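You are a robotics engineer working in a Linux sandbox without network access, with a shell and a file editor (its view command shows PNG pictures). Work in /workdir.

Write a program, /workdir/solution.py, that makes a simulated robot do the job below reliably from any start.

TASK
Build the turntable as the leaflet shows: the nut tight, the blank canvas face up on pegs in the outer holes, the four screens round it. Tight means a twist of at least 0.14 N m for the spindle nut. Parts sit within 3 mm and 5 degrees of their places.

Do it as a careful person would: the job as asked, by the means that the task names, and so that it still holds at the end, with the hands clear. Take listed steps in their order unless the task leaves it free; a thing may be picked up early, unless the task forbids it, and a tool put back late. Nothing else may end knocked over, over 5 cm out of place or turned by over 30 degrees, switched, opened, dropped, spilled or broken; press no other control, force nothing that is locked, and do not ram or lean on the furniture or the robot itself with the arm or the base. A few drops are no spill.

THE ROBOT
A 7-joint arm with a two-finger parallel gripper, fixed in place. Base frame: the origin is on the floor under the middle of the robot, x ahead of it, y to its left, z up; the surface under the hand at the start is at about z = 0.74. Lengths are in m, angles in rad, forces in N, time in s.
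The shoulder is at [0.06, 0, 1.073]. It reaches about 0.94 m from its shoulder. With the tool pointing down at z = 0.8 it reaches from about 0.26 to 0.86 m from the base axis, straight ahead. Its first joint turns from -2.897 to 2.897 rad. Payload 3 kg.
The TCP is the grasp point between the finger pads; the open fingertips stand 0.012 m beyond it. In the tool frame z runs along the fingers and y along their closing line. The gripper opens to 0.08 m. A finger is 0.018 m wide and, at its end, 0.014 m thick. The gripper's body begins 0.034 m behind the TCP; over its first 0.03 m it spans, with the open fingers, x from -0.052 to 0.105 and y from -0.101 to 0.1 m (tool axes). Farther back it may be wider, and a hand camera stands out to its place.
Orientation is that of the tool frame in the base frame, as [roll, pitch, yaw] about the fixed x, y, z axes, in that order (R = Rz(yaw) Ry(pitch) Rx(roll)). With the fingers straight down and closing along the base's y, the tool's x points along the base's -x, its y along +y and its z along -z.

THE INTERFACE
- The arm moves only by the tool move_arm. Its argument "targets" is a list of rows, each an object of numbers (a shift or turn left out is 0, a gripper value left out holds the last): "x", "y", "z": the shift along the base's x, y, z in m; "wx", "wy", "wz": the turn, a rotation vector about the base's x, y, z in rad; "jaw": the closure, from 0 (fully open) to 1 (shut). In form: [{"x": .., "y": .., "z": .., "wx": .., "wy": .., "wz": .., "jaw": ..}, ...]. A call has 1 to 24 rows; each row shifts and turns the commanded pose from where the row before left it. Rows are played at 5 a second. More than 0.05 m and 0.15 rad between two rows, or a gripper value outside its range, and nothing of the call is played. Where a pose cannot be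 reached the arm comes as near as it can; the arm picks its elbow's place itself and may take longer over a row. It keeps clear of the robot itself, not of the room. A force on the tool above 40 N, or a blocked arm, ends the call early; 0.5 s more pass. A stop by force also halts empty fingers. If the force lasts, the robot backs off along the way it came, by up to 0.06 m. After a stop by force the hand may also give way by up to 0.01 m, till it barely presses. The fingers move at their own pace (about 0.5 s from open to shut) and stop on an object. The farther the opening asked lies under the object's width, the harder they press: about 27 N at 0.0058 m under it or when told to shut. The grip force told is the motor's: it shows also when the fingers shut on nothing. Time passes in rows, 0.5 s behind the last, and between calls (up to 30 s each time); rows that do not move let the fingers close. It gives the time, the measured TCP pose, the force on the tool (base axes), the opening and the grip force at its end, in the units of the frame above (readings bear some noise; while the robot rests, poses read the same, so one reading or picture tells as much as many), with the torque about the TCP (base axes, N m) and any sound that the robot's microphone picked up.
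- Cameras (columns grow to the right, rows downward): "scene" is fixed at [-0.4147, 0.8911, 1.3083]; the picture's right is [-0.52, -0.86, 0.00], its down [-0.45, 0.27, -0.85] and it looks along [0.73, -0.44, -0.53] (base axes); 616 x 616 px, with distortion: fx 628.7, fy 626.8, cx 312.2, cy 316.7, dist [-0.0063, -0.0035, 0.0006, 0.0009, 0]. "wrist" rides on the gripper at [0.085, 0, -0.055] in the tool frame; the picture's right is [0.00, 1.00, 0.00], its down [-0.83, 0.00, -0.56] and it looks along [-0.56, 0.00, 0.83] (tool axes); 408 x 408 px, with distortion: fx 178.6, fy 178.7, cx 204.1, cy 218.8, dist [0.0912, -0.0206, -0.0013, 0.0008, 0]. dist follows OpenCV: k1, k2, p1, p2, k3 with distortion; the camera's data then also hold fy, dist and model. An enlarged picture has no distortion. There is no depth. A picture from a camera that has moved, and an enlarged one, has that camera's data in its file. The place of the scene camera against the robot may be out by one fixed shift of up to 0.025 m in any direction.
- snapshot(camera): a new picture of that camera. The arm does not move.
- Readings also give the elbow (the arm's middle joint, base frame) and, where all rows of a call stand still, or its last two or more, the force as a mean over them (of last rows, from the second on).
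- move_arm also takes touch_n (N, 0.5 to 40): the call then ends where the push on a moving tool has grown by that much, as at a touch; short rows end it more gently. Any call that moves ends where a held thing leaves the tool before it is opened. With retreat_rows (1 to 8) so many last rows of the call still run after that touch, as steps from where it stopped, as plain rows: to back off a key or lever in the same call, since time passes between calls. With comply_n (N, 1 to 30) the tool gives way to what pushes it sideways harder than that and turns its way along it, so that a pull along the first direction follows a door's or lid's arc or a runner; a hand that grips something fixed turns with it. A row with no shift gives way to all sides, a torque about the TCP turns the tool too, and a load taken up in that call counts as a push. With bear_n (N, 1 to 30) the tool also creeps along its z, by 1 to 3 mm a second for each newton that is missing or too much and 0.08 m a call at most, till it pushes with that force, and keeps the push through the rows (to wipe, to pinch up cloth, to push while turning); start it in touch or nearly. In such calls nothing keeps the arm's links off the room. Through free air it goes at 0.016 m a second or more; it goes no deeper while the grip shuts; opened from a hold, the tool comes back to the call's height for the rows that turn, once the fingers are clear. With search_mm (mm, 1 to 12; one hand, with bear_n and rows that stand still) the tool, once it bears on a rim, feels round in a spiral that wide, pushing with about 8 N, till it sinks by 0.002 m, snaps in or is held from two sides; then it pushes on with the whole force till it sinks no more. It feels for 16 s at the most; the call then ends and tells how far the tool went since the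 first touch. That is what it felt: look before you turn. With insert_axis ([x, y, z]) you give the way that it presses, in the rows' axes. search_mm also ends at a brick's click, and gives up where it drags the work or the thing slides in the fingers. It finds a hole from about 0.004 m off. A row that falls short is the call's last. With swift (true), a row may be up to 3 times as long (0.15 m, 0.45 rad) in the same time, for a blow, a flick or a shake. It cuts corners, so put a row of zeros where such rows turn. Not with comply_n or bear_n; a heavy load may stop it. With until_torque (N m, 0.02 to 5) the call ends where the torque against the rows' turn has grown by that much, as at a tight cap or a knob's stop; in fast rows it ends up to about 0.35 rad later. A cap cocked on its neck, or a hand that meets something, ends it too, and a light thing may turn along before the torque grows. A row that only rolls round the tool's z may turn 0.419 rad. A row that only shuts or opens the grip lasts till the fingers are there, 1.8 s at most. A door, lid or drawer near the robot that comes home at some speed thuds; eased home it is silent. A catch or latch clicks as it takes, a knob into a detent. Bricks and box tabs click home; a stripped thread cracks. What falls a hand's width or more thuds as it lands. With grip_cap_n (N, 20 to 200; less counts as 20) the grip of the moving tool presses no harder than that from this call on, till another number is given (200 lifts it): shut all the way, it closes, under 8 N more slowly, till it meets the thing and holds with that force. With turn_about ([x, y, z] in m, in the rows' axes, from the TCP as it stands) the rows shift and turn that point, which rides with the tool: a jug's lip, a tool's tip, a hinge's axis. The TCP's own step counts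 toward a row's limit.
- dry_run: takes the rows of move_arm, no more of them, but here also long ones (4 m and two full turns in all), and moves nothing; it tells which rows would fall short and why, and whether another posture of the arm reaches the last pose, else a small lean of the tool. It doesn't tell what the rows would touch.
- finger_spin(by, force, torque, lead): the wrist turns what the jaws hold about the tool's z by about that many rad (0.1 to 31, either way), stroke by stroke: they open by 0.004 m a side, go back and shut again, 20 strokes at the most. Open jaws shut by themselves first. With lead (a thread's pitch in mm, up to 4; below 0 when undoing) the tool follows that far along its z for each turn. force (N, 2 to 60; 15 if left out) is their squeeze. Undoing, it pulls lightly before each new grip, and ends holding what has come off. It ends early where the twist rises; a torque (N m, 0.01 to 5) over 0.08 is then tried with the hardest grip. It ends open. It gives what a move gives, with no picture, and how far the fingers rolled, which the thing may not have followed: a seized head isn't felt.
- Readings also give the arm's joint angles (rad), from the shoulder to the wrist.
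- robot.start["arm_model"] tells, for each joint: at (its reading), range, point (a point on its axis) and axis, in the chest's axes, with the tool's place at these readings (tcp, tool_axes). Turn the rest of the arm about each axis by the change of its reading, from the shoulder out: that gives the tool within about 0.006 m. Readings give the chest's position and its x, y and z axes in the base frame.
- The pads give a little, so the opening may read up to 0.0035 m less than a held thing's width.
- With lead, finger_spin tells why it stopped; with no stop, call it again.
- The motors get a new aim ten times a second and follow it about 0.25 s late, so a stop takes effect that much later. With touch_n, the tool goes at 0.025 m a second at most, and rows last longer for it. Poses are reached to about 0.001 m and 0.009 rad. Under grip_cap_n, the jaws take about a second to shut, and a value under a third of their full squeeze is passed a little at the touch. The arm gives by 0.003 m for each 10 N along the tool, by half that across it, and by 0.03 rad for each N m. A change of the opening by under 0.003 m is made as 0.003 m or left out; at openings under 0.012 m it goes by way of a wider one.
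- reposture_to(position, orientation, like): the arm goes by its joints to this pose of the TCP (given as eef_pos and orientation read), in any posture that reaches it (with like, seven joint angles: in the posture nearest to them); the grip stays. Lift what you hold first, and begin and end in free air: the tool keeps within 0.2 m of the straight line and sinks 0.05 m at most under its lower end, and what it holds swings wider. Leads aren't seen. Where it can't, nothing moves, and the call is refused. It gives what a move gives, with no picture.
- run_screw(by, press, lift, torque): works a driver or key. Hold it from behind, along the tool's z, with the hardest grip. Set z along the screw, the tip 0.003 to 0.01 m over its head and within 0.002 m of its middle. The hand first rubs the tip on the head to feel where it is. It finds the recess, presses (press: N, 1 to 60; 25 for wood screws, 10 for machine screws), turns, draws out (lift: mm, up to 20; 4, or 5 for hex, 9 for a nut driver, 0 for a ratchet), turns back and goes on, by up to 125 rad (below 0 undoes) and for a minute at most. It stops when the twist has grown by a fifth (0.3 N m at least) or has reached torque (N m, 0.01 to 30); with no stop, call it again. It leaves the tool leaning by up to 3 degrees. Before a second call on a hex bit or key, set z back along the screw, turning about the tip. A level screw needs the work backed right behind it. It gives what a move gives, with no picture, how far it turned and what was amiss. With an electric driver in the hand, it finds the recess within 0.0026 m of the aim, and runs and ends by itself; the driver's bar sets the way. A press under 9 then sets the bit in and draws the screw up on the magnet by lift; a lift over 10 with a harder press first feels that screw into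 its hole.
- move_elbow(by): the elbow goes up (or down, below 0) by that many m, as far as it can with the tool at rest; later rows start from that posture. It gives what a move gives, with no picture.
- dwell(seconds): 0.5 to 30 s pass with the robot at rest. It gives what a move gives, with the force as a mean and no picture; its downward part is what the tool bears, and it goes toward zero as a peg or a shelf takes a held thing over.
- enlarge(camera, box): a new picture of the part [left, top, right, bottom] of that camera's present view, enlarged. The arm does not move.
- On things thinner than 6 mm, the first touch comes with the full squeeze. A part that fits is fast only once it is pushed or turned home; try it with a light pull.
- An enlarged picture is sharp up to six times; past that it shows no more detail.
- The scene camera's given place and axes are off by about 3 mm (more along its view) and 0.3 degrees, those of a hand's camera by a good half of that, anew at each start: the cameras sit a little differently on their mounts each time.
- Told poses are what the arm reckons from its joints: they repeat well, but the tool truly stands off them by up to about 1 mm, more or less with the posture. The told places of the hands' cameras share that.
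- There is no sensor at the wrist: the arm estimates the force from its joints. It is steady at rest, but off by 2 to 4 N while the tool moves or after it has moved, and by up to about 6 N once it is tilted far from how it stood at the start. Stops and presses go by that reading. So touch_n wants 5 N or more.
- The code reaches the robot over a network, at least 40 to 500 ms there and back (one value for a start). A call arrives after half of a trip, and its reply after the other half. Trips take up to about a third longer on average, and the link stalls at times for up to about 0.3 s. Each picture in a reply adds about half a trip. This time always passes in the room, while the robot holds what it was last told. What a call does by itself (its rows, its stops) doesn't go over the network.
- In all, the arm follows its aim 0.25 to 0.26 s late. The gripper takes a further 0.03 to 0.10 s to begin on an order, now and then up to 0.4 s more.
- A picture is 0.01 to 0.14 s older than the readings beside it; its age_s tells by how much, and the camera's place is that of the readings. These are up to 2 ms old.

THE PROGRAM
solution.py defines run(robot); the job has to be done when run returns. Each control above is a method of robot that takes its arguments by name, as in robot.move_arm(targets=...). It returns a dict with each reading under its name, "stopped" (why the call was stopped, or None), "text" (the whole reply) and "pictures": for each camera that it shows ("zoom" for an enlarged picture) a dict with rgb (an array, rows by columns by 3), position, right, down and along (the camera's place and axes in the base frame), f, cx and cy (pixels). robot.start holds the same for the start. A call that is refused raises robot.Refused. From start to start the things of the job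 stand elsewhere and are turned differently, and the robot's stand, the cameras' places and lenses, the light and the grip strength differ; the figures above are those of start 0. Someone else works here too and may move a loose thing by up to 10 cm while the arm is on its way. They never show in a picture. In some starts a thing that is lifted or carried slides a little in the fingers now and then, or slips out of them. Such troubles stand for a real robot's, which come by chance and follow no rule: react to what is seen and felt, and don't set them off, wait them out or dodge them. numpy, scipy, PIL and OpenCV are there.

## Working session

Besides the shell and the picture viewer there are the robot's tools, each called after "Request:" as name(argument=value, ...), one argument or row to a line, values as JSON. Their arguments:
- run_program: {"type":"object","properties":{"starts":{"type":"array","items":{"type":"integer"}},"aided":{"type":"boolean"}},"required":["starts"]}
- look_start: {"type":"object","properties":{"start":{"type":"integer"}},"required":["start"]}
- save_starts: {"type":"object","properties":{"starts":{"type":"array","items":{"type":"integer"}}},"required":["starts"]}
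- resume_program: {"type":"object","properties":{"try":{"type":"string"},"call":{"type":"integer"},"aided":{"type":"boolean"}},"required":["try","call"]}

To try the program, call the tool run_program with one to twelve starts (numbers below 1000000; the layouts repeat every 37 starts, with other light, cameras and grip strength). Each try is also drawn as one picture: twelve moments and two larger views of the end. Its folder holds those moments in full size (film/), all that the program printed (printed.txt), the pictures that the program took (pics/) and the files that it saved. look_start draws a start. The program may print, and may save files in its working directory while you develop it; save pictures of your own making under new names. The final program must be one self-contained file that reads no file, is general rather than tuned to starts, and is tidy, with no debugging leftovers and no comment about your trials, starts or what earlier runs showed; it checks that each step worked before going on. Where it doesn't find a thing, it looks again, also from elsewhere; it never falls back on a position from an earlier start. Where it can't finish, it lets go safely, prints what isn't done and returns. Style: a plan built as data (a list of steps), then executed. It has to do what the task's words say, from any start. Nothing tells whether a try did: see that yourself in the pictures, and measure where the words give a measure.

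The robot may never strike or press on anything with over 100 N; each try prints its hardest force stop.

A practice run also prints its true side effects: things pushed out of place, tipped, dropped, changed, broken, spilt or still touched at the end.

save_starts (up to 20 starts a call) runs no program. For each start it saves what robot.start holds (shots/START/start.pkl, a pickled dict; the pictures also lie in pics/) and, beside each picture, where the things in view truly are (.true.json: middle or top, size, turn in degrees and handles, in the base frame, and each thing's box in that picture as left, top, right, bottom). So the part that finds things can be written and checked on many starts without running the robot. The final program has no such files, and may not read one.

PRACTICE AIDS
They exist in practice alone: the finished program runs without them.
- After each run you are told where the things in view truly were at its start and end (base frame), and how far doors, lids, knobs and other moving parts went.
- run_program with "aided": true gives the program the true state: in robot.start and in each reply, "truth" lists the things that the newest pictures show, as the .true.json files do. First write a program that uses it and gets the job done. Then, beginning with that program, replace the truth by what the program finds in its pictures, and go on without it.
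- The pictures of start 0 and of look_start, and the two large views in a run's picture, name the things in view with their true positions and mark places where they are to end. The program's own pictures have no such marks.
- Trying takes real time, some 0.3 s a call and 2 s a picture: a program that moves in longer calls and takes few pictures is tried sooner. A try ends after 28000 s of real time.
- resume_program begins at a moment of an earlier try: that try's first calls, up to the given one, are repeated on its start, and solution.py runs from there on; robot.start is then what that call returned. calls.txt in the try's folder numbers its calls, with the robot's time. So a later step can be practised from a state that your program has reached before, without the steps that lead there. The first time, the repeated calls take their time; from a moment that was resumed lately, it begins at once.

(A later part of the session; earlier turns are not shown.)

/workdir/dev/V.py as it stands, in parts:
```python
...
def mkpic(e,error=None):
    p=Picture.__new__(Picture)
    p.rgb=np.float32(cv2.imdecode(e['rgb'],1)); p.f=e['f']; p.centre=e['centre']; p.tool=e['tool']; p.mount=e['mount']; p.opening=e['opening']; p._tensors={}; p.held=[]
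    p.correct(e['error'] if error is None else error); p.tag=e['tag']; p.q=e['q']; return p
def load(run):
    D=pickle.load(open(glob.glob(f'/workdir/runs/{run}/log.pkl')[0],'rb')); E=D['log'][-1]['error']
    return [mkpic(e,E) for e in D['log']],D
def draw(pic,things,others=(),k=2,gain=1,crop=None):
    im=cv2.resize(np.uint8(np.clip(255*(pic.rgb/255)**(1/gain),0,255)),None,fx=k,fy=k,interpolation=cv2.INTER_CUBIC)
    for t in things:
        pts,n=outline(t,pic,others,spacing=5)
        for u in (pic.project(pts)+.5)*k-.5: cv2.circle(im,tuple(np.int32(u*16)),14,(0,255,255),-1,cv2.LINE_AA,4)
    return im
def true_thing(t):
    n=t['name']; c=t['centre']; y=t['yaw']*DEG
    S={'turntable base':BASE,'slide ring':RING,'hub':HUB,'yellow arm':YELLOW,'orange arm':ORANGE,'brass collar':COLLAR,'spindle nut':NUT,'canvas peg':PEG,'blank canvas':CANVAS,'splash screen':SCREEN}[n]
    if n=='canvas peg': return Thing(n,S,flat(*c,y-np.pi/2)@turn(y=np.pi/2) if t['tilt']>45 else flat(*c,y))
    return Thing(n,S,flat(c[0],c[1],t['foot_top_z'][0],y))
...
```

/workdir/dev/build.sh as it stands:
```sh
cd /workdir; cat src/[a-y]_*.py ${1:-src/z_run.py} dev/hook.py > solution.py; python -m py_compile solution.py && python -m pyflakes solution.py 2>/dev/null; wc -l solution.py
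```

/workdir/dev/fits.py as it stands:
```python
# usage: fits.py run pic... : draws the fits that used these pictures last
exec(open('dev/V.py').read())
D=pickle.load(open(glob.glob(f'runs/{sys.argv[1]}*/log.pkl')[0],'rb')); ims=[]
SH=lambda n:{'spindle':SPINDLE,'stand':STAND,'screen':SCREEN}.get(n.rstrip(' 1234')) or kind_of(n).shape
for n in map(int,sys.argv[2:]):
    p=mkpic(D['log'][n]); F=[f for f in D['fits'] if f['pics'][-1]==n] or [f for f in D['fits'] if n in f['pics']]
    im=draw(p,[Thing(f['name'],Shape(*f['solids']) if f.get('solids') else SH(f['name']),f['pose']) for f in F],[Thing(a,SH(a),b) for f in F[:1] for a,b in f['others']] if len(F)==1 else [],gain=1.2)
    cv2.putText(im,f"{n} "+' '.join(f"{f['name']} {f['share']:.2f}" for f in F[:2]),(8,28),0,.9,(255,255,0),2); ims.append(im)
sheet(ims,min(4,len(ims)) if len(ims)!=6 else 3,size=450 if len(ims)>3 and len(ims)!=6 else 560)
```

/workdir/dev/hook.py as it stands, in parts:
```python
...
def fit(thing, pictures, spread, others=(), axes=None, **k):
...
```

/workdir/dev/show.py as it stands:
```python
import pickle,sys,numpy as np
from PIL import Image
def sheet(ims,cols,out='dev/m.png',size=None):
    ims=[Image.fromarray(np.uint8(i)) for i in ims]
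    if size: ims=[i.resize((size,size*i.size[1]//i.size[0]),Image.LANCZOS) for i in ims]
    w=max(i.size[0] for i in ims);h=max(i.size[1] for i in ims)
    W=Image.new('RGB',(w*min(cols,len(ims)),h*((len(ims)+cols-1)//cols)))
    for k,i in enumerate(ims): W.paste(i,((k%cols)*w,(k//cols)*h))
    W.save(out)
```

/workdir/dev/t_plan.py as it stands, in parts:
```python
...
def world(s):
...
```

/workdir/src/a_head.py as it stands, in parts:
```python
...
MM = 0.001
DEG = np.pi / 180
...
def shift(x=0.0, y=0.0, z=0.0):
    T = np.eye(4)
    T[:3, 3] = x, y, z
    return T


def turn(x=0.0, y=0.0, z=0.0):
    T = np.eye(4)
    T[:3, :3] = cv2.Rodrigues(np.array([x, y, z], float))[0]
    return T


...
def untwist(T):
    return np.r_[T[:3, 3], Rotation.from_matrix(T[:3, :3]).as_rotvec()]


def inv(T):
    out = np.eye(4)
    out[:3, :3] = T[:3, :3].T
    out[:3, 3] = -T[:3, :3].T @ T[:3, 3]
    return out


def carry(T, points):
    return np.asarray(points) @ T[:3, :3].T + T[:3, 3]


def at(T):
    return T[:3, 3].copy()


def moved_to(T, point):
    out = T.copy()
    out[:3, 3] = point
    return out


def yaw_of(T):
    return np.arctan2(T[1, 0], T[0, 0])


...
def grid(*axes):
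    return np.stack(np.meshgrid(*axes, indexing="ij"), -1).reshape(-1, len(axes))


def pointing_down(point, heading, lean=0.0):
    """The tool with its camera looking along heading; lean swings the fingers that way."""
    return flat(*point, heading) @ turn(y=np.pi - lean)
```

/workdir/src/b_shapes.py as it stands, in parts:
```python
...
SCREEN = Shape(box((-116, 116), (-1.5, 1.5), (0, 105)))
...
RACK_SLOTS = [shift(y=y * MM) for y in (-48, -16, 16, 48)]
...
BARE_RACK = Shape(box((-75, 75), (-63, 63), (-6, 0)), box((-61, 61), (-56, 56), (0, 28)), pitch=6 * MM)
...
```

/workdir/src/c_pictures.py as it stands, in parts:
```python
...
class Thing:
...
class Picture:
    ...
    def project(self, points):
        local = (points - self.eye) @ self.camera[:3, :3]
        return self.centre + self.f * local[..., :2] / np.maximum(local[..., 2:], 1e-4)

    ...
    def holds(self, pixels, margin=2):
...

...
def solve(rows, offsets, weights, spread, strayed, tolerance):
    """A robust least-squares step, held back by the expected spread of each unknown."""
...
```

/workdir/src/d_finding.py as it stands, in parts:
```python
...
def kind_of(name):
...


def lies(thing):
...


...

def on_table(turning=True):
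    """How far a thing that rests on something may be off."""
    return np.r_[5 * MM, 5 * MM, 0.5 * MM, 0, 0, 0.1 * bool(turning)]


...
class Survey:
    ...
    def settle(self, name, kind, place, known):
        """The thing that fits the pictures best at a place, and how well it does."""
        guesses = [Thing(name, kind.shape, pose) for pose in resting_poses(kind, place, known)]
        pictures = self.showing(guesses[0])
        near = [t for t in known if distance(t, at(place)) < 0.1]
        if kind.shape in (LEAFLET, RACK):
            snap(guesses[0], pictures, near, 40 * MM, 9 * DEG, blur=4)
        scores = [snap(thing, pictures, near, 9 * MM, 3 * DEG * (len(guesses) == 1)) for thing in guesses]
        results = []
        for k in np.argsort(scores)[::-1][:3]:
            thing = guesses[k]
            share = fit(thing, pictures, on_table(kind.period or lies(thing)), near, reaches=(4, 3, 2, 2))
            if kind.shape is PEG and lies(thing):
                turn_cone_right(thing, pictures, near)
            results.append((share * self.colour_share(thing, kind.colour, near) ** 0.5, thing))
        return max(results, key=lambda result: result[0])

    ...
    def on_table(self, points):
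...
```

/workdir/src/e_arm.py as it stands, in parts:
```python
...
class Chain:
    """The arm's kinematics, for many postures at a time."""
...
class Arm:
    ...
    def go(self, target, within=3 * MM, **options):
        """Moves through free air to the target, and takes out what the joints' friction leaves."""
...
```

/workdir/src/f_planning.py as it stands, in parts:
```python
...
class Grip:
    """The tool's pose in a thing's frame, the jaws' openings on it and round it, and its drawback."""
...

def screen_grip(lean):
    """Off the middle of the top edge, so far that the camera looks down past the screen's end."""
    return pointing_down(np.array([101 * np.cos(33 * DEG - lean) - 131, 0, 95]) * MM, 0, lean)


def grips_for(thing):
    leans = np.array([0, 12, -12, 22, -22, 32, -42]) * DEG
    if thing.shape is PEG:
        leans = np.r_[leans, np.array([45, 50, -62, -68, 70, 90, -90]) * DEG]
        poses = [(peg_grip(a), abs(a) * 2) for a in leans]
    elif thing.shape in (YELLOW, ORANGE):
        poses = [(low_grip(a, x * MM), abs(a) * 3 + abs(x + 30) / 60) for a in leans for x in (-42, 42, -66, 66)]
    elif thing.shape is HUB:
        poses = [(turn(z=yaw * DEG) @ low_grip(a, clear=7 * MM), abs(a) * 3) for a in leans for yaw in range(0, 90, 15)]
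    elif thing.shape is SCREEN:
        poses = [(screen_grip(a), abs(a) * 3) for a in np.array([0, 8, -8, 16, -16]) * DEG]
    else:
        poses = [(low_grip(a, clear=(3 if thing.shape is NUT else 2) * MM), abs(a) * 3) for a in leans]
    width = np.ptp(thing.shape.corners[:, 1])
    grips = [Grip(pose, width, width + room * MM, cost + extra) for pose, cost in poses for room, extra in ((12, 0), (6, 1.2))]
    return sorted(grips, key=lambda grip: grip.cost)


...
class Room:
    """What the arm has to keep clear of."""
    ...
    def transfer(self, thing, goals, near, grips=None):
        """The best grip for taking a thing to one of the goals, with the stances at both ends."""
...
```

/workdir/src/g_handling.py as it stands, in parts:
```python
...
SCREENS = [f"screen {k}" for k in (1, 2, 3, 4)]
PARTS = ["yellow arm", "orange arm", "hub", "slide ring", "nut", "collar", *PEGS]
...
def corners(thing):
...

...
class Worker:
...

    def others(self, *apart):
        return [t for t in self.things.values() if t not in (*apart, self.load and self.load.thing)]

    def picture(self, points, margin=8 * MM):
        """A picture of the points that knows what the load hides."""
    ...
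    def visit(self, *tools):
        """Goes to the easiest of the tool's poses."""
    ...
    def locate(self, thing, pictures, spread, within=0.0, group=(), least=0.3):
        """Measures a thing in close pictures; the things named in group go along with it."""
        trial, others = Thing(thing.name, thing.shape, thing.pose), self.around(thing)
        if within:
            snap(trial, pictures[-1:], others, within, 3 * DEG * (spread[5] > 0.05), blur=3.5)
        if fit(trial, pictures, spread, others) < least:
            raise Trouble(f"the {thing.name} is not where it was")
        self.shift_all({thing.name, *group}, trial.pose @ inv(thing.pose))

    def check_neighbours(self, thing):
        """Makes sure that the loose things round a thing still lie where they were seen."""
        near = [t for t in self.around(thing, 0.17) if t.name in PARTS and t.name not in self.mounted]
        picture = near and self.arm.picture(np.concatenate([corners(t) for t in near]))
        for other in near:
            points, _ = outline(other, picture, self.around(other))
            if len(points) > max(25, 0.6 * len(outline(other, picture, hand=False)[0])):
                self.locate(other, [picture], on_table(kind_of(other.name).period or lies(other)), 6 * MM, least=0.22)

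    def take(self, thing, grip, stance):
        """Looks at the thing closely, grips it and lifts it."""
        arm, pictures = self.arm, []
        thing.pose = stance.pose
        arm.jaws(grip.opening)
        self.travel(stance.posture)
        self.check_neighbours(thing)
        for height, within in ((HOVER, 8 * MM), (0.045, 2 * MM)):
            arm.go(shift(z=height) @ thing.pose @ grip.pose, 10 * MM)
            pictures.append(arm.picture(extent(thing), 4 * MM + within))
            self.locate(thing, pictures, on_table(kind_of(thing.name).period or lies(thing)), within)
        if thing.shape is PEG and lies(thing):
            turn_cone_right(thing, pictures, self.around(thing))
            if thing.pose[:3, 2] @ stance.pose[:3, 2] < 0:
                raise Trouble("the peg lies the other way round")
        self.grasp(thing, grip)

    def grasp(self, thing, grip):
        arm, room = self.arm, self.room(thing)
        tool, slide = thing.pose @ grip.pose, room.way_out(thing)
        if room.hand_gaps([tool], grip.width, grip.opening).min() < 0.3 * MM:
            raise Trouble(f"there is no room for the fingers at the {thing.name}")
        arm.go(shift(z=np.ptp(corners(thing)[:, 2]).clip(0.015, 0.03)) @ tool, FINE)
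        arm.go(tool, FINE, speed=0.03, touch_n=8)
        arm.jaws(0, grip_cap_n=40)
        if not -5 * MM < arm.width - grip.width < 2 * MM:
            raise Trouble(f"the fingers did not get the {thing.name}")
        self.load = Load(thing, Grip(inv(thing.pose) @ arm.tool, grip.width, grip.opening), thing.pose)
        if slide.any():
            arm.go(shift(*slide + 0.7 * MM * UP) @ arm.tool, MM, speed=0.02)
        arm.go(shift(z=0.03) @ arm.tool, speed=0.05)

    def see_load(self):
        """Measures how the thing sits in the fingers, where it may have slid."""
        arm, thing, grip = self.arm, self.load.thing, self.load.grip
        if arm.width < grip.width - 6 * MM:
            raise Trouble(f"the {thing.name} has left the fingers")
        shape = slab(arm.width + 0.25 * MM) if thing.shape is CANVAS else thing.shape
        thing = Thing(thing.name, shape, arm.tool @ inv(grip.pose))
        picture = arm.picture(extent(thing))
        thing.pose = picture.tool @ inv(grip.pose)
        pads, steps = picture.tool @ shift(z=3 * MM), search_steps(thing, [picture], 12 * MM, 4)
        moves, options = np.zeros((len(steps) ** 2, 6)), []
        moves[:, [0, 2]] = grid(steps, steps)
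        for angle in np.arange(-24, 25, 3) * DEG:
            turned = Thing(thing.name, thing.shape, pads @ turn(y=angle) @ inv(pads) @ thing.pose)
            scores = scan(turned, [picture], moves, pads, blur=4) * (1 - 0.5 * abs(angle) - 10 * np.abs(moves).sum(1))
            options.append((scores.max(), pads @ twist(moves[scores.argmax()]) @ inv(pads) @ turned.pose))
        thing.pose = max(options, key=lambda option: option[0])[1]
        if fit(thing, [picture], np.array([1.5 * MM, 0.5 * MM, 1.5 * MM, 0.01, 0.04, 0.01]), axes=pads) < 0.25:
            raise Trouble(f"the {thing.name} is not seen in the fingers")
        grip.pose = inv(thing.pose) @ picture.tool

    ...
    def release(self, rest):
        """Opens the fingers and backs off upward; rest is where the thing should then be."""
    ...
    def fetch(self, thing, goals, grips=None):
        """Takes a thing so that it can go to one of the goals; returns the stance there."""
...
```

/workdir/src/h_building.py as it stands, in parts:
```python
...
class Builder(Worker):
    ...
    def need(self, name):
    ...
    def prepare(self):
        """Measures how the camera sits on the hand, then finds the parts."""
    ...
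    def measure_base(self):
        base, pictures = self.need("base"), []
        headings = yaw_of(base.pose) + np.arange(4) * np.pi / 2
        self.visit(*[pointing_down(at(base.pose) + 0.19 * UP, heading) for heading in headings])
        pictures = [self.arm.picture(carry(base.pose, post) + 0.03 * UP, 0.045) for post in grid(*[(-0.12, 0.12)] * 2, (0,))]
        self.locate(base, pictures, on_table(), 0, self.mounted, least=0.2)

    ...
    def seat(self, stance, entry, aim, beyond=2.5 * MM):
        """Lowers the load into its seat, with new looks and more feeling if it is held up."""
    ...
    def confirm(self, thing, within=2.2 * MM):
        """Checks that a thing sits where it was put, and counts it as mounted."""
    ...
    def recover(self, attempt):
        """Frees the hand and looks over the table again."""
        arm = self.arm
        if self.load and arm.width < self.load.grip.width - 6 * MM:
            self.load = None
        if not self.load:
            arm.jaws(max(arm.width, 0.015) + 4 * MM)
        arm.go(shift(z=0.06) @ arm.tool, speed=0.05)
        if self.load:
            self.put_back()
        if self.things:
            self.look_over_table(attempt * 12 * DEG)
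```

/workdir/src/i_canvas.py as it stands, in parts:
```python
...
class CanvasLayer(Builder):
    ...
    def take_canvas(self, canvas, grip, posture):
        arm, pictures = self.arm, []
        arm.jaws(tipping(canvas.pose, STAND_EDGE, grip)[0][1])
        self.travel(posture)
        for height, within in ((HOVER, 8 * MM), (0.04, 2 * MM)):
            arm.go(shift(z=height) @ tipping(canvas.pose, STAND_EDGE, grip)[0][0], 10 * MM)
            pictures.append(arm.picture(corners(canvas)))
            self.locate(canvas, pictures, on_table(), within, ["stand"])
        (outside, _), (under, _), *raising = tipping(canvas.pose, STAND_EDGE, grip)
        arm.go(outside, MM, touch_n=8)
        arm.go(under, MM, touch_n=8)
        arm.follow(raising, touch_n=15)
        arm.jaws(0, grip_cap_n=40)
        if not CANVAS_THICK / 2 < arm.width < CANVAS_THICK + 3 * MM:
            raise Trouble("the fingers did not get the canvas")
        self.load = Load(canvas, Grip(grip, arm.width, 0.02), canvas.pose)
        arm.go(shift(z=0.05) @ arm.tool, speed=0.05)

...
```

```bash
cd /workdir && cat > dev/t_scr.py <<'E'
exec(open('dev/t_plan.py').read().split("if __name__")[0])
for s in map(int,sys.argv[1:]):
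    st,W=world(s); ch=Chain(st); q=np.array(st['joint angles']); B=W['base'].pose; out=[]; t0=time.time()
    W={n:t for n,t in W.items() if n not in PARTS}; W['canvas'].pose=B@shift(z=.074)
    sides=[B@turn(z=k*np.pi/2)@shift(0,.1242,.014) for k in range(4)]
    for name in SCREENS:
        t=W[name]; R=Room(ch,[x for x in W.values() if x is not t]); r=R.transfer(t,sides,q)
        if r is None: out.append(f'NONE(r={np.linalg.norm(at(t.pose)[:2]-ch.shoulder[:2]):.2f})'); k=0
        else:
            grip,take,put=r; k=put.goal; q=put.posture
            lean=np.arctan2(-grip.pose[2,0],-grip.pose[2,2])/DEG
            hi=[np.isnan(ch.solve(shift(z=.135)@x.pose@grip.pose,x.posture)[0,0]) for x in (take,put)]
            out.append(f'{lean:.0f}d{"n" if grip.opening-grip.width<.01 else ""} {take.cost:.1f}{"!"*int(hi[0])}/{put.cost:.1f}{"!"*int(hi[1])}')
        t.pose=sides.pop(k)
    print(s,ch.shoulder.round(2),f'{time.time()-t0:.0f}s',' | '.join(out),flush=True)
E
export OMP_NUM_THREADS=1; (python dev/t_scr.py $(seq 0 2 36) > /tmp/a.txt &  python dev/t_scr.py $(seq 1 2 36) > /tmp/b.txt; wait); sort -n /tmp/a.txt /tmp/b.txt
```

```text
0 [0.06 0.   1.07] 1s 0dn 3.1/0.4 | 0d 3.2/0.2 | 0dn 3.7/0.3 | 0d 0.3/0.6
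1 [0.06 0.   1.07] 1s 0d 4.4/0.5 | 0d 3.4/0.3 | 0dn 3.8/0.5 | 0d 0.4/0.8
2 [ 0.06 -0.    1.07] 1s 0dn 3.1/0.3 | 0d 3.1/0.3 | 0dn 3.4/0.5 | 0d 0.5/0.3
3 [0.06 0.   1.07] 1s 0d 4.0/0.4 | 0d 3.3/0.3 | 0dn 3.8/0.4 | 0d 0.4/0.7
4 [0.06 0.   1.07] 1s 0d 4.6/0.4 | 0d 3.2/0.3 | 0dn 3.6/0.2 | 0d 0.2/0.6
5 [ 0.06 -0.    1.07] 1s 0dn 3.2/0.4 | 0d 3.2/0.3 | 0dn 3.7/0.4 | 0d 0.3/0.9
6 [ 0.06 -0.    1.07] 1s 0dn 2.8/0.3 | 0d 3.1/0.4 | 0dn 3.8/0.4 | 0d 0.3/0.9
7 [ 0.06 -0.    1.07] 2s 0dn 3.2/0.4 | 0d 3.2/0.3 | 0dn 3.8/0.4 | 0d 0.4/1.0
8 [0.06 0.   1.07] 2s 0dn 3.1/0.4 | 0d 3.2/0.3 | 0dn 3.7/0.4 | 0d 0.4/1.0
9 [ 0.06 -0.    1.07] 1s 0d 4.5/0.3 | 0d 3.1/0.6 | 0dn 3.7/0.4 | 0d 0.4/1.1
10 [0.06 0.   1.07] 1s 0d 4.0/0.4 | 0d 3.2/0.2 | 0dn 3.7/0.6 | 0d 0.5/0.3
11 [0.06 0.   1.07] 1s 0d 4.3/0.5 | 0d 3.3/0.3 | 0dn 3.8/0.5 | 0d 0.4/0.8
12 [0.06 0.   1.07] 1s 0d 4.4/0.5 | 0d 3.3/0.3 | 0dn 3.8/0.5 | 0d 0.4/0.7
13 [0.06 0.   1.07] 2s 0d 4.2/0.4 | 0d 3.3/0.3 | 0dn 3.7/1.0 | -8d 0.4/2.3
14 [ 0.06 -0.    1.07] 1s 0d 4.3/0.5 | 0d 3.3/0.4 | 0dn 3.9/0.2 | 0d 0.2/0.6
15 [0.06 0.   1.07] 1s NONE(r=0.85) | 0d 3.5!/0.3 | 0dn 3.8/0.5 | 0d 0.5/0.3
16 [ 0.06 -0.    1.07] 1s 0d 4.1/0.4 | 0d 3.2/0.3 | 0dn 3.7/0.4 | 0d 0.3/0.9
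17 [0.06 0.   1.07] 2s 0d 4.0/0.4 | 0d 3.3/0.3 | 0dn 3.7/0.6 | 0d 0.4/1.5
18 [0.06 0.   1.07] 2s 0d 4.4/0.5 | 0d 3.4/0.3 | 0dn 3.8/0.6 | 0d 0.4/0.9
19 [ 0.06 -0.    1.07] 2s 0dn 3.0/0.4 | 0d 3.2/0.4 | 0dn 4.0/0.8 | 0d 0.4/2.7
20 [ 0.06 -0.    1.07] 2s 0dn 3.0/0.4 | 0d 3.1/0.4 | 0dn 4.0/0.8 | 0d 0.4/1.8
21 [0.06 0.   1.07] 1s 0dn 3.0/0.3 | 0d 3.1/0.3 | 0dn 3.8/0.5 | 0d 0.5/0.3
22 [0.06 0.   1.07] 1s 0dn 3.1/0.3 | 0d 3.1/0.3 | 0dn 3.8/0.3 | 0d 0.3/0.7
23 [0.06 0.   1.07] 1s 0dn 2.9/0.4 | 0d 3.1/0.5 | 0dn 3.7/0.5 | 0d 0.4/0.8
24 [0.06 0.   1.07] 1s 0dn 3.1/0.4 | 0d 3.2/0.4 | 0dn 3.5/0.5 | 0d 0.3/1.7
25 [ 0.06 -0.    1.07] 1s 0d 4.3/0.5 | 0d 3.3/0.3 | 0dn 3.8/0.5 | 0d 0.4/0.7
26 [ 0.06 -0.    1.07] 1s 0d 4.0/0.4 | 0d 3.2/0.2 | 0dn 3.7/0.3 | 0d 0.3/0.6
27 [0.06 0.   1.07] 1s 0d 3.9/0.4 | 0d 3.2/0.3 | 0dn 3.7/0.4 | 0d 0.3/1.0
28 [0.06 0.   1.07] 1s 0dn 3.2/0.4 | 0d 3.2/0.4 | 0dn 3.9/0.4 | 0d 0.4/0.8
29 [0.06 0.   1.07] 1s 0d 4.0/0.3 | 0d 3.1/0.6 | 0dn 3.9/0.4 | 0d 0.4/1.2
30 [0.06 0.   1.07] 1s 0dn 3.0/0.3 | 0d 3.1/0.4 | 0dn 3.9/0.6 | 0d 0.5/0.3
31 [0.06 0.   1.07] 1s 0d 4.4/0.3 | 0d 3.0/0.3 | 0dn 3.6/0.6 | 0d 0.5/0.6
32 [0.06 0.   1.07] 1s 0d 4.1/0.3 | 0d 3.1/0.3 | 0dn 3.9/0.2 | 0d 0.2/0.6
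33 [0.06 0.   1.07] 1s 0d 4.1/0.4 | 0d 3.3/0.3 | 0dn 3.7/0.5 | 0d 0.4/0.8
34 [0.06 0.   1.07] 1s 0d 4.3/0.5 | 0d 3.3/0.4 | 0dn 3.9/0.2 | 0d 0.2/0.7
35 [0.06 0.   1.07] 2s 0dn 2.9/0.3 | 0d 3.1/0.4 | 0dn 3.9/0.6 | 0d 0.4/1.3
36 [ 0.06 -0.    1.07] 2s 0dn 3.1/0.4 | 0d 3.3/0.3 | 0dn 3.7/0.5 | 0d 0.4/1.3
```

```bash
cd /workdir && python - <<'E'
def sub(f,a,b):
    s=open(f).read(); assert s.count(a)==1,(f,a,s.count(a)); open(f,'w').write(s.replace(a,b))
sub('src/f_planning.py','''def screen_grip(lean):''','''def screen_grip(lean, past):''')
sub('src/f_planning.py','''- 131, 0, 95]''','''- 116 - past, 0, 95]''')
sub('src/f_planning.py','''        poses = [(screen_grip(a), abs(a) * 3) for a in np.array([0, 8, -8, 16, -16]) * DEG]''',
'''        grips = [Grip(screen_grip(a * DEG, past), 3 * MM, 14 * MM, abs(a) / 15 + past / 12)
                 for a in (0, 8, -8, 16, -16) for past in (15, 35, 55)]
        return sorted(grips, key=lambda grip: grip.cost)''')
E
sed -i 's/out.append(f.{lean:.0f}d{"n" if grip.opening-grip.width<.01 else ""}/out.append(f'"'"'{lean:.0f}d{grip.pose[0,3]*1e3:.0f}/' dev/t_scr.py; python dev/t_scr.py 15 1 11 21 13 20 19
```

```text
15 [0.06 0.   1.07] 1s 0d-86 4.3/0.4 | 0d-46 3.3!/0.3 | NONE(r=0.81) | 0d-46 0.2/0.3
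1 [0.06 0.   1.07] 1s 0d-46 4.0/0.5 | 0d-46 3.2/0.3 | NONE(r=0.77) | 0d-46 0.3/0.4
11 [0.06 0.   1.07] 1s 0d-46 3.9/0.5 | 0d-46 3.2/0.3 | NONE(r=0.77) | 0d-46 0.3/0.4
21 [0.06 0.   1.07] 1s 0d-46 4.3/0.4 | 0d-46 3.0/0.2 | NONE(r=0.77) | 0d-46 0.2/0.3
13 [0.06 0.   1.07] 1s 0d-46 3.8/0.4 | 0d-46 3.1/0.3 | NONE(r=0.67) | 0d-46 0.2/0.9
20 [ 0.06 -0.    1.07] 1s 0d-46 4.2/0.5 | 0d-46 3.1/0.3 | NONE(r=0.70) | 0d-46 0.3/0.7
19 [ 0.06 -0.    1.07] 1s 0d-46 4.2/0.5 | 0d-46 3.1/0.4 | NONE(r=0.70) | 0d-46 0.3/0.8
```

```bash
cd /workdir && python - <<'E'
def sub(f,a,b,n=1):
    s=open(f).read(); assert s.count(a)==n,(f,a,s.count(a)); open(f,'w').write(s.replace(a,b))
sub('src/f_planning.py','3 * MM, 14 * MM, abs(a)','3 * MM, 11 * MM, abs(a)')
sub('src/d_finding.py','''def on_table(turning=True):
    """How far a thing that rests on something may be off."""
    return np.r_[5 * MM, 5 * MM, 0.5 * MM, 0, 0, 0.1 * bool(turning)]
''','''def leeway(thing):
    """How far a thing that rests on something may be off."""
    if thing.shape is SCREEN:
        return np.r_[3 * MM, 2 * MM, 0.5 * MM, 0.015, 0, 0.01]
    return np.r_[5 * MM, 5 * MM, 0.5 * MM, 0, 0, 0.1 * bool(kind_of(thing.name).period or lies(thing))]
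''')
sub('src/d_finding.py','on_table(kind.period or lies(thing))','leeway(thing)')
sub('src/g_handling.py','on_table(kind_of(other.name).period or lies(other))','leeway(other)')
sub('src/g_handling.py','on_table(kind_of(thing.name).period or lies(thing))','leeway(thing)')
sub('src/h_building.py','pictures, on_table(), 0','pictures, leeway(base), 0')
sub('src/i_canvas.py','pictures, on_table(), within','pictures, leeway(canvas), within')
sub('src/g_handling.py','if fit(trial, pictures, spread, others) < least:','if fit(trial, pictures, spread, others, turn(z=yaw_of(thing.pose))) < least:')
sub('src/g_handling.py','''    def others(self, *apart):''','''    def holds(self):
        """Whether the fingers are still kept apart by the load."""
        width = self.load.grip.width
        return self.arm.width > max(width - 6 * MM, width / 3)

    def others(self, *apart):''')
sub('src/g_handling.py','if not -5 * MM < arm.width - grip.width < 2 * MM:','if not max(grip.width - 5 * MM, grip.width / 3) < arm.width < grip.width + 2 * MM:')
sub('src/g_handling.py','if arm.width < grip.width - 6 * MM:','if not self.holds():',2)
sub('src/h_building.py','if self.load and arm.width < self.load.grip.width - 6 * MM:','if self.load and not self.holds():')
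E
cat > src/j_screens.py <<'E'


# ---------------------------------------------------------------- the screens

BASE_SLOTS = [turn(z=k * np.pi / 2) @ shift(0, 124.2 * MM, 14 * MM) for k in range(4)]
POST_HEIGHT = 50 * MM


class ScreenSetter(CanvasLayer):
    """Takes the screens from their rack to the slots of the base."""

    def find_screens(self):
        """Tells the screens in the rack apart, from close above it."""
        rack = self.need("rack")
        self.visit(*[rack.pose @ turn(z=a) @ pointing_down((x, 0, 0.2), 0) for a in (0, np.pi) for x in (-0.05, -0.1)])
        pictures = [self.arm.picture(corners(rack), 0.04)]
        self.locate(rack, pictures, leeway(rack), 0.045)
        rack.shape = BARE_RACK
        for name, slot in zip(SCREENS, RACK_SLOTS):
            screen = Thing(name, SCREEN, rack.pose @ slot)
            self.things[name] = screen
            self.locate(screen, pictures, leeway(screen), 3 * MM, least=0.1)

    def aim_at_slot(self, seat):
        base = self.things["base"]
        relative = inv(base.pose) @ seat

        def aim(pictures):
            posts = carry(base.pose @ relative, grid((-0.124, 0.124), (0,), (0, POST_HEIGHT)))
            pictures += [self.picture(posts, 0.02), self.picture(posts[:2], 0.02)]
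            self.locate(base, pictures, np.r_[1.5 * MM, 1.5 * MM, 0.4 * MM, 0, 0, 0.005], 0, self.mounted, least=0.15)
            return base.pose @ relative
        return aim

    def set_screen(self):
        base = self.things["base"]
        standing = [at(self.things[name].pose) for name in SCREENS if name in self.mounted]
        goals = [base.pose @ slot for slot in BASE_SLOTS]
        goals = [goal for goal in goals if all(np.linalg.norm(at(goal) - other) > 0.05 for other in standing)]
        screens = [self.things[name] for name in SCREENS if name in self.things and name not in self.mounted]
        screen = min(screens, key=lambda screen: np.linalg.norm(at(screen.pose) - self.arm.chain.shoulder))
        stance = self.fetch(screen, goals)
        self.release(self.seat(stance, POST_HEIGHT, self.aim_at_slot(stance.pose)))
        self.arm.go(shift(*0.5 * (at(base.pose) - at(screen.pose))[:2], 0.04) @ self.arm.tool)
        self.confirm(screen)
E
cat > /tmp/r.py <<'E'

def see_edge_on(self):
    arm, thing, grip = self.arm, self.load.thing, self.load.grip
    pose = arm.tool @ inv(grip.pose)
    ends = carry(pose, [(-.116, 0, .105), (-.116, 0, 0)])
    pictures = [arm.picture(np.r_[ends, [at(arm.tool)]]), arm.picture(ends[0], 6 * MM), arm.picture(ends[1], 12 * MM)]
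    trial = Thing(thing.name, SCREEN, pictures[0].tool @ inv(grip.pose))
    fit(trial, pictures, np.array([1.5 * MM, 0.5 * MM, 1.5 * MM, 0.01, 0.02, 0.01]), axes=pictures[0].tool)
    EXTRA.setdefault('hand', []).append((pictures[0].n, grip.pose))
ScreenSetter.see_load = see_edge_on
def run(robot):
    b = ScreenSetter(robot)
    b.prepare(); b.measure_base(); b.find_screens()
    for k in range(4):
        try: b.set_screen()
        except Trouble as e:
            print(k, e)
            if b.load: break
            b.mounted.append([n for n in SCREENS if n not in b.mounted and np.linalg.norm(at(b.things[n].pose) - at(b.things['base'].pose)) < .14][0])
E
sh dev/build.sh /tmp/r.py
```

```text
1634 solution.py
```

Request:
run_program(
  starts=[20,15],
  aided=true,
)

```text
start 20: the program ran to its end; ended at 54 s after 52 calls; force stops 0; side effects: none; picture: runs/022_start20/film.png
truly, at the start (base frame, m): turntable base middle [0.273, 0.405, 0.776], turned -45.0 degrees; slide ring middle [0.41, 0.265, 0.746], turned -64.0 degrees; hub middle [0.672, 0.39, 0.756], turned 34.0 degrees; yellow arm middle [0.456, 0.154, 0.747], turned 52.0 degrees; orange arm middle [0.65, 0.067, 0.747], turned -129.0 degrees; brass collar middle [0.509, 0.116, 0.744], turned -138.0 degrees; canvas peg middle [0.345, 0.147, 0.763], turned -21.0 degrees; canvas peg middle [0.586, 0.447, 0.763], turned -16.0 degrees; canvas peg middle [0.495, -0.003, 0.763], turned -29.0 degrees; canvas peg middle [0.71, 0.226, 0.763], turned -43.0 degrees; blank canvas middle [0.108, 0.596, 0.798], turned -45.0 degrees; splash screen middle [-0.043, 0.747, 0.799], turned 45.0 degrees; splash screen middle [-0.02, 0.725, 0.799], turned 45.0 degrees; splash screen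 middle [0.004, 0.701, 0.799], turned 45.0 degrees; splash screen middle [0.025, 0.68, 0.799], turned 45.0 degrees; spindle nut middle [0.528, 0.042, 0.748], turned -176.0 degrees
truly, at the end (base frame, m): turntable base middle [0.273, 0.405, 0.776], turned -45.0 degrees; slide ring middle [0.41, 0.265, 0.746], turned -64.0 degrees; hub middle [0.672, 0.39, 0.756], turned 34.0 degrees; yellow arm middle [0.456, 0.154, 0.747], turned 52.0 degrees; orange arm middle [0.65, 0.067, 0.747], turned -129.0 degrees; brass collar middle [0.509, 0.116, 0.744], turned -138.0 degrees; canvas peg middle [0.345, 0.147, 0.763], turned -21.0 degrees; canvas peg middle [0.586, 0.447, 0.763], turned -16.0 degrees; canvas peg middle [0.495, -0.003, 0.763], turned -29.0 degrees; canvas peg middle [0.71, 0.226, 0.763], turned -43.0 degrees; blank canvas middle [0.108, 0.596, 0.798], turned -45.0 degrees; splash screen middle [-0.043, 0.747, 0.799], turned 45.0 degrees; splash screen middle [-0.02, 0.725, 0.799], turned 45.0 degrees; splash screen middle [0.004, 0.701, 0.799], turned 45.0 degrees; splash screen middle [0.025, 0.68, 0.799], turned 45.0 degrees; spindle nut middle [0.528, 0.042, 0.748], turned -176.0 degrees
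0 there is no way to take the screen 1
ble: there is no way to take the screen 1

During handling of the above exception, another exception occurred:

Traceback (most recent call last):
  File "solution.py", line 1629, in run
    try: _run(Spy(robot))
         ~~~~^^^^^^^^^^^^
  File "solution.py", line 1569, in run
    b.mounted.append([n for n in SCREENS if n not in b.mounted and np.linalg.norm(at(b.things[n].pose) - at(b.things['base'].pose)) < .14][0])
                     ~~~~~~~~~~~~~~~~~~~~~~~~~~~~~~~~~~~~~~~~~~~~~~~~~~~~~~~~~~~~~~~~~~~~~~~~~~~~~~~~~~~~~~~~~~~~~~~~~~~~~~~~~~~~~~~~~~~~~^^^
IndexError: list index out of range

start 15: the program ran to its end; ended at 55 s after 51 calls; force stops 0; side effects: none; picture: runs/022_start15/film.png
truly, at the start (base frame, m): turntable base middle [0.418, 0.549, 0.776], turned -43.0 degrees; slide ring middle [0.471, 0.228, 0.746], turned 36.0 degrees; hub middle [0.551, 0.163, 0.756], turned -154.0 degrees; yellow arm middle [0.651, 0.301, 0.747], turned -62.0 degrees; orange arm middle [0.713, 0.175, 0.747], turned -132.0 degrees; brass collar middle [0.589, 0.248, 0.744], turned 138.0 degrees; canvas peg middle [0.52, 0.366, 0.763], turned -4.0 degrees; canvas peg middle [0.665, 0.407, 0.772], turned -45.0 degrees; canvas peg middle [0.704, 0.368, 0.772], turned -45.0 degrees; canvas peg middle [0.662, 0.196, 0.763], turned -135.0 degrees; blank canvas middle [0.214, 0.702, 0.798], turned -45.0 degrees; splash screen middle [0.063, 0.853, 0.799], turned 45.0 degrees; splash screen middle [0.086, 0.831, 0.799], turned 45.0 degrees; splash screen middle [0.11, 0.807, 0.799], turned 45.0 degrees; splash screen middle [0.131, 0.786, 0.799], turned 45.0 degrees; spindle nut middle [0.597, 0.097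, 0.748], turned 77.0 degrees
truly, at the end (base frame, m): turntable base middle [0.418, 0.549, 0.776], turned -43.0 degrees; slide ring middle [0.471, 0.228, 0.746], turned 36.0 degrees; hub middle [0.551, 0.163, 0.756], turned -154.0 degrees; yellow arm middle [0.651, 0.301, 0.747], turned -62.0 degrees; orange arm middle [0.713, 0.175, 0.747], turned -132.0 degrees; brass collar middle [0.589, 0.248, 0.744], turned 138.0 degrees; canvas peg middle [0.52, 0.366, 0.763], turned -4.0 degrees; canvas peg middle [0.665, 0.407, 0.772], turned -45.0 degrees; canvas peg middle [0.704, 0.368, 0.772], turned -45.0 degrees; canvas peg middle [0.662, 0.196, 0.763], turned -135.0 degrees; blank canvas middle [0.214, 0.702, 0.798], turned -45.0 degrees; splash screen middle [0.063, 0.853, 0.799], turned 45.0 degrees; splash screen middle [0.086, 0.831, 0.799], turned 45.0 degrees; splash screen middle [0.11, 0.807, 0.799], turned 45.0 degrees; splash screen middle [0.131, 0.786, 0.799], turned 45.0 degrees; spindle nut middle [0.597, 0.097, 0.748], turned 77.0 degrees
0 there is no way to take the screen 1
ble: there is no way to take the screen 1

During handling of the above exception, another exception occurred:

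Traceback (most recent call last):
  File "solution.py", line 1629, in run
    try: _run(Spy(robot))
         ~~~~^^^^^^^^^^^^
  File "solution.py", line 1569, in run
    b.mounted.append([n for n in SCREENS if n not in b.mounted and np.linalg.norm(at(b.things[n].pose) - at(b.things['base'].pose)) < .14][0])
                     ~~~~~~~~~~~~~~~~~~~~~~~~~~~~~~~~~~~~~~~~~~~~~~~~~~~~~~~~~~~~~~~~~~~~~~~~~~~~~~~~~~~~~~~~~~~~~~~~~~~~~~~~~~~~~~~~~~~~~^^^
IndexError: list index out of range
```

```bash
cd /workdir && cat runs/022_start20/trace.txt | head -20; head -12 runs/022_start15/trace.txt; python - <<'E'
exec(open('dev/V.py').read())
ims=[]
for r in ('022_start20','022_start15'):
    D=pickle.load(open(f'runs/{r}/log.pkl','rb')); p=mkpic(D['log'][-1])
    T=[Thing(n,SCREEN,T) for n,T in D['things'] if 'screen' in n]
    ims.append(draw(p,T,[Thing('r',BARE_RACK,dict(D['things'])['rack'])]))
sheet(ims,2,size=800)
E
```

```text
  29.8 c42 look_over_table canvas[0.108 0.596] leaflet[0.379 0.674] holder[0.579 0.28 ] rack[-0.009  0.715] yellow arm[0.456 0.154] orange arm[0.65  0.066] hub[0.672 0.389] slide ring[0.409 0.265] nut[0.528 0.041] collar[0.509 0.115] peg 1[ 0.494 -0.004] peg 2[0.709 0.225] peg 3[0.344 0.146] peg 4[0.586 0.445] stand[0.108 0.596]
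  48.3 c49 measure_base base p31 sh 0.76 d [ 0.7  0.1 -0.2] [-0.  0. -0.] at [0.2731 0.4049 0.7398] | true-est [-0.1  0.1  3.7] tilt 0
  53.6 c52 find_screens rack p32 sh 0.59 d [2.1 0.  0.5] [-0.   0.   0.1] at [-0.0077  0.7161  0.7463] | true-est [-12.3   8.9   0.2] tilt 1
  53.6 c52 find_screens screen 1 p32 sh 0.74 d [ 0.3 -2.3 -0. ] [-1.3 -0.   0.1] at [0.028  0.6807 0.7463] | true-est [-2.2 -1.5  0.2] tilt 1
  53.6 c52 find_screens screen 2 p32 sh 0.77 d [-0.2 -2.5  0. ] [0.7 0.  0.1] at [0.0053 0.7029 0.7464] | true-est [-1.7 -1.4  0.2] tilt 1
  53.6 c52 find_screens screen 3 p32 sh 0.74 d [-3.6 -1.4  0. ] [-0.8  0.   0. ] at [-0.0205  0.7239  0.7464] | true-est [1.1 0.6 0.2] tilt 1
  53.6 c52 find_screens screen 4 p32 sh 0.66 d [-0.  -0.7 -0. ] [-0.4  0.   0.1] at [-0.0411  0.7496  0.7463] | true-est [-1.7 -2.9  0.2] tilt 1
  53.6 c52 Traceback (most recent call last):
  File "solution.py", line 1565, in run
    try: b.set_screen()
         ~~~~~~~~~~~~^^
  File "solution.py", line 1547, in set_screen
    stance = self.fetch(screen, goals)
  File "solution.py", line 1270, in fetch
    raise Trouble(f"there is no way to take the {thing.name}")
<run_path>.Trouble: there is no way to take the screen 1

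During handling of the above exception, another exception occurred:

Traceback (most recent call last):
  File "solution.py", line 1565, in run
    try: b.set_screen()
         ~~~~~~~~~~~~^^
  File "solution.py", line 1547, in set_screen
```

View /workdir/dev/m.png

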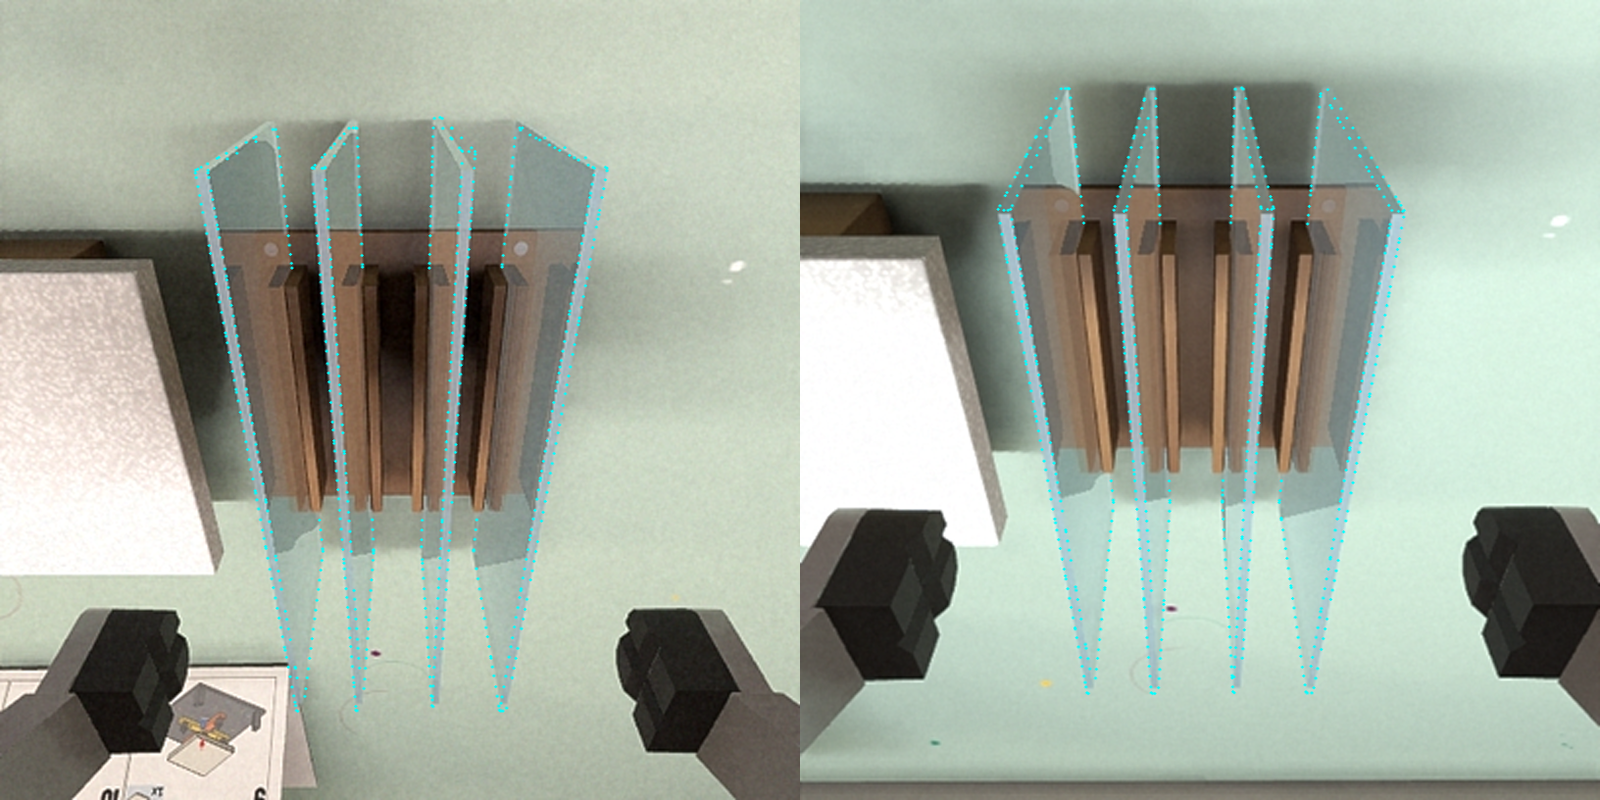

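```bash
cd /workdir && python - <<'E'
def sub(f,a,b,n=1):
    s=open(f).read(); assert s.count(a)==n,(f,a,s.count(a)); open(f,'w').write(s.replace(a,b))
sub('src/j_screens.py','''        for name, slot in zip(SCREENS, RACK_SLOTS):
            screen = Thing(name, SCREEN, rack.pose @ slot)
            self.things[name] = screen
            self.locate(screen, pictures, leeway(screen), 3 * MM, least=0.1)
''','''        self.things.update({name: Thing(name, SCREEN, rack.pose @ slot) for name, slot in zip(SCREENS, RACK_SLOTS)})
''')
E
sh dev/build.sh /tmp/r.py
```

```text
1631 solution.py
```

Request:
run_program(
  starts=[20],
  aided=true,
)

```text
start 20: the program ran to its end; ended at 78 s after 67 calls; force stops 1, the hardest at 47 N; side effects: spin screen3 is still touched; picture: runs/023_start20/film.png
truly, at the start (base frame, m): turntable base middle [0.273, 0.405, 0.776], turned -45.0 degrees; slide ring middle [0.41, 0.265, 0.746], turned -64.0 degrees; hub middle [0.672, 0.39, 0.756], turned 34.0 degrees; yellow arm middle [0.456, 0.154, 0.747], turned 52.0 degrees; orange arm middle [0.65, 0.067, 0.747], turned -129.0 degrees; brass collar middle [0.509, 0.116, 0.744], turned -138.0 degrees; canvas peg middle [0.345, 0.147, 0.763], turned -21.0 degrees; canvas peg middle [0.586, 0.447, 0.763], turned -16.0 degrees; canvas peg middle [0.495, -0.003, 0.763], turned -29.0 degrees; canvas peg middle [0.71, 0.226, 0.763], turned -43.0 degrees; blank canvas middle [0.108, 0.596, 0.798], turned -45.0 degrees; splash screen middle [-0.043, 0.747, 0.799], turned 45.0 degrees; splash screen middle [-0.02, 0.725, 0.799], turned 45.0 degrees; splash screen middle [0.004, 0.701, 0.799], turned 45.0 degrees; splash screen middle [0.025, 0.68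, 0.799], turned 45.0 degrees; spindle nut middle [0.528, 0.042, 0.748], turned -176.0 degrees
truly, at the end (base frame, m): turntable base middle [0.273, 0.405, 0.776], turned -45.0 degrees; slide ring middle [0.41, 0.265, 0.746], turned -64.0 degrees; hub middle [0.672, 0.39, 0.756], turned 34.0 degrees; yellow arm middle [0.456, 0.154, 0.747], turned 52.0 degrees; orange arm middle [0.65, 0.067, 0.747], turned -129.0 degrees; brass collar middle [0.509, 0.116, 0.744], turned -138.0 degrees; canvas peg middle [0.345, 0.147, 0.763], turned -21.0 degrees; canvas peg middle [0.586, 0.447, 0.763], turned -16.0 degrees; canvas peg middle [0.495, -0.003, 0.763], turned -29.0 degrees; canvas peg middle [0.71, 0.226, 0.763], turned -43.0 degrees; blank canvas middle [0.108, 0.596, 0.798], turned -45.0 degrees; splash screen middle [-0.043, 0.747, 0.799], turned 45.0 degrees; splash screen middle [-0.02, 0.725, 0.799], turned 45.0 degrees; splash screen middle [0.004, 0.701, 0.799], turned 45.0 degrees; splash screen middle [0.024, 0.675, 0.801], turned 45.0 degrees; spindle nut middle [0.528, 0.042, 0.748], turned -176.0 degrees
0 the hand was stopped in row 4: the force on the tool passed its limit at 47 N (the readings are from after the stop); the commanded pose is now the measured one
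```

```bash
cd /workdir && tail -n +3 runs/023_start20/trace.txt; tail -12 runs/023_start20/calls.txt; python dev/fits.py 023_start20 33 34
```

```text
  55.9 c52 find_screens rack p32 sh 0.60 d [1.7 0.1 0.4] [-0.   0.   0.1] at [-0.008   0.7159  0.7463] | true-est [-12.    9.1   0.2] tilt 1
  60.9 c55 take screen 1 p33 sh 0.80 d [-1.3  0.   0. ] [-0.2 -0.   0. ] at [0.025  0.681  0.7463] | true-est [ 0.1 -1.2  0.2] tilt 1
  62.8 c57 take screen 1 p34 sh 0.72 d [ 2.2 -0.3 -0. ] [-0.1 -0.   0. ] at [0.0268 0.6823 0.7462] | true-est [-1.6 -2.5  0.3] tilt 1
  77.6 c67     move_arm {'stopped': 'stopped in row 4: the force on the tool passed its limit at ', 'stops so far': '1, the hardest at 47 N'} tcp [-0.006   0.6427  0.8434] F [-2.4, 2.9, 0.4] w 0.0029
  77.6 c67 !! take the hand was stopped in row 4: the force on the tool passed its limit at 47 N (the readings are from after the stop); the commanded pose is now the measured one
  77.6 c67 cpu 13.184829295
56 62.8 s move_arm
57 63.1 s enlarge
58 64.6 s move_arm
59 65.8 s move_arm
60 67.1 s move_arm
61 68.5 s move_arm
62 69.7 s move_arm
63 71.8 s move_arm
64 73.0 s move_arm
65 74.4 s move_arm
66 76.1 s move_arm
67 77.6 s move_arm
```

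View /workdir/dev/m.png

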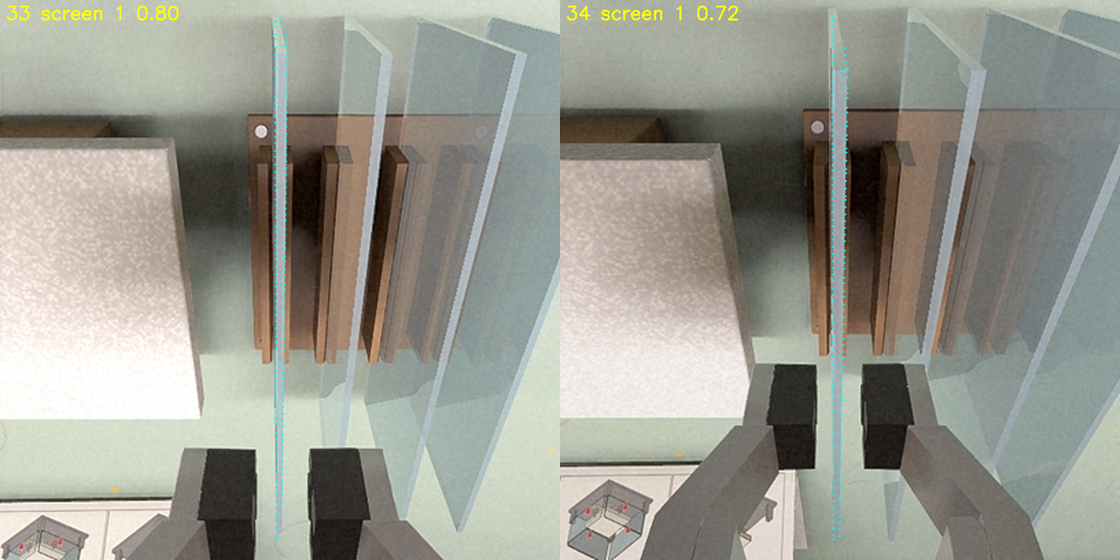

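```bash
cd /workdir && python - <<'E'
exec(open('dev/V.py').read())
D=pickle.load(open('runs/023_start20/log.pkl','rb')); ims=[]
for n in (32,33,34):
    p=mkpic(D['log'][n]); T=[true_thing(t) for t in D['log'][n]['truth'] if 'screen' in t['name']]
    for t in T: t.pose=moved_to(t.pose,(*at(t.pose)[:2],.746))
    T.sort(key=lambda t:-t.pose[0,3])
    im=draw(p,T[:2],k=6)
    for x in (-.116,.116):
        u=(p.project(carry(T[0].pose,(x,0.012,.105)))*6).astype(int); u=np.clip(u,250,408*6-250)
        ims.append(im[u[1]-250:u[1]+250,u[0]-250:u[0]+250])
sheet(ims[::2]+ims[1::2],3,size=500)
print(untwist(D['log'][-1]['error'])*np.r_[[1e3]*3,[1/DEG]*3])
E
```

```text
[ 0.0977 -1.251   0.5058 -0.1278 -0.0017 -0.0832]
```

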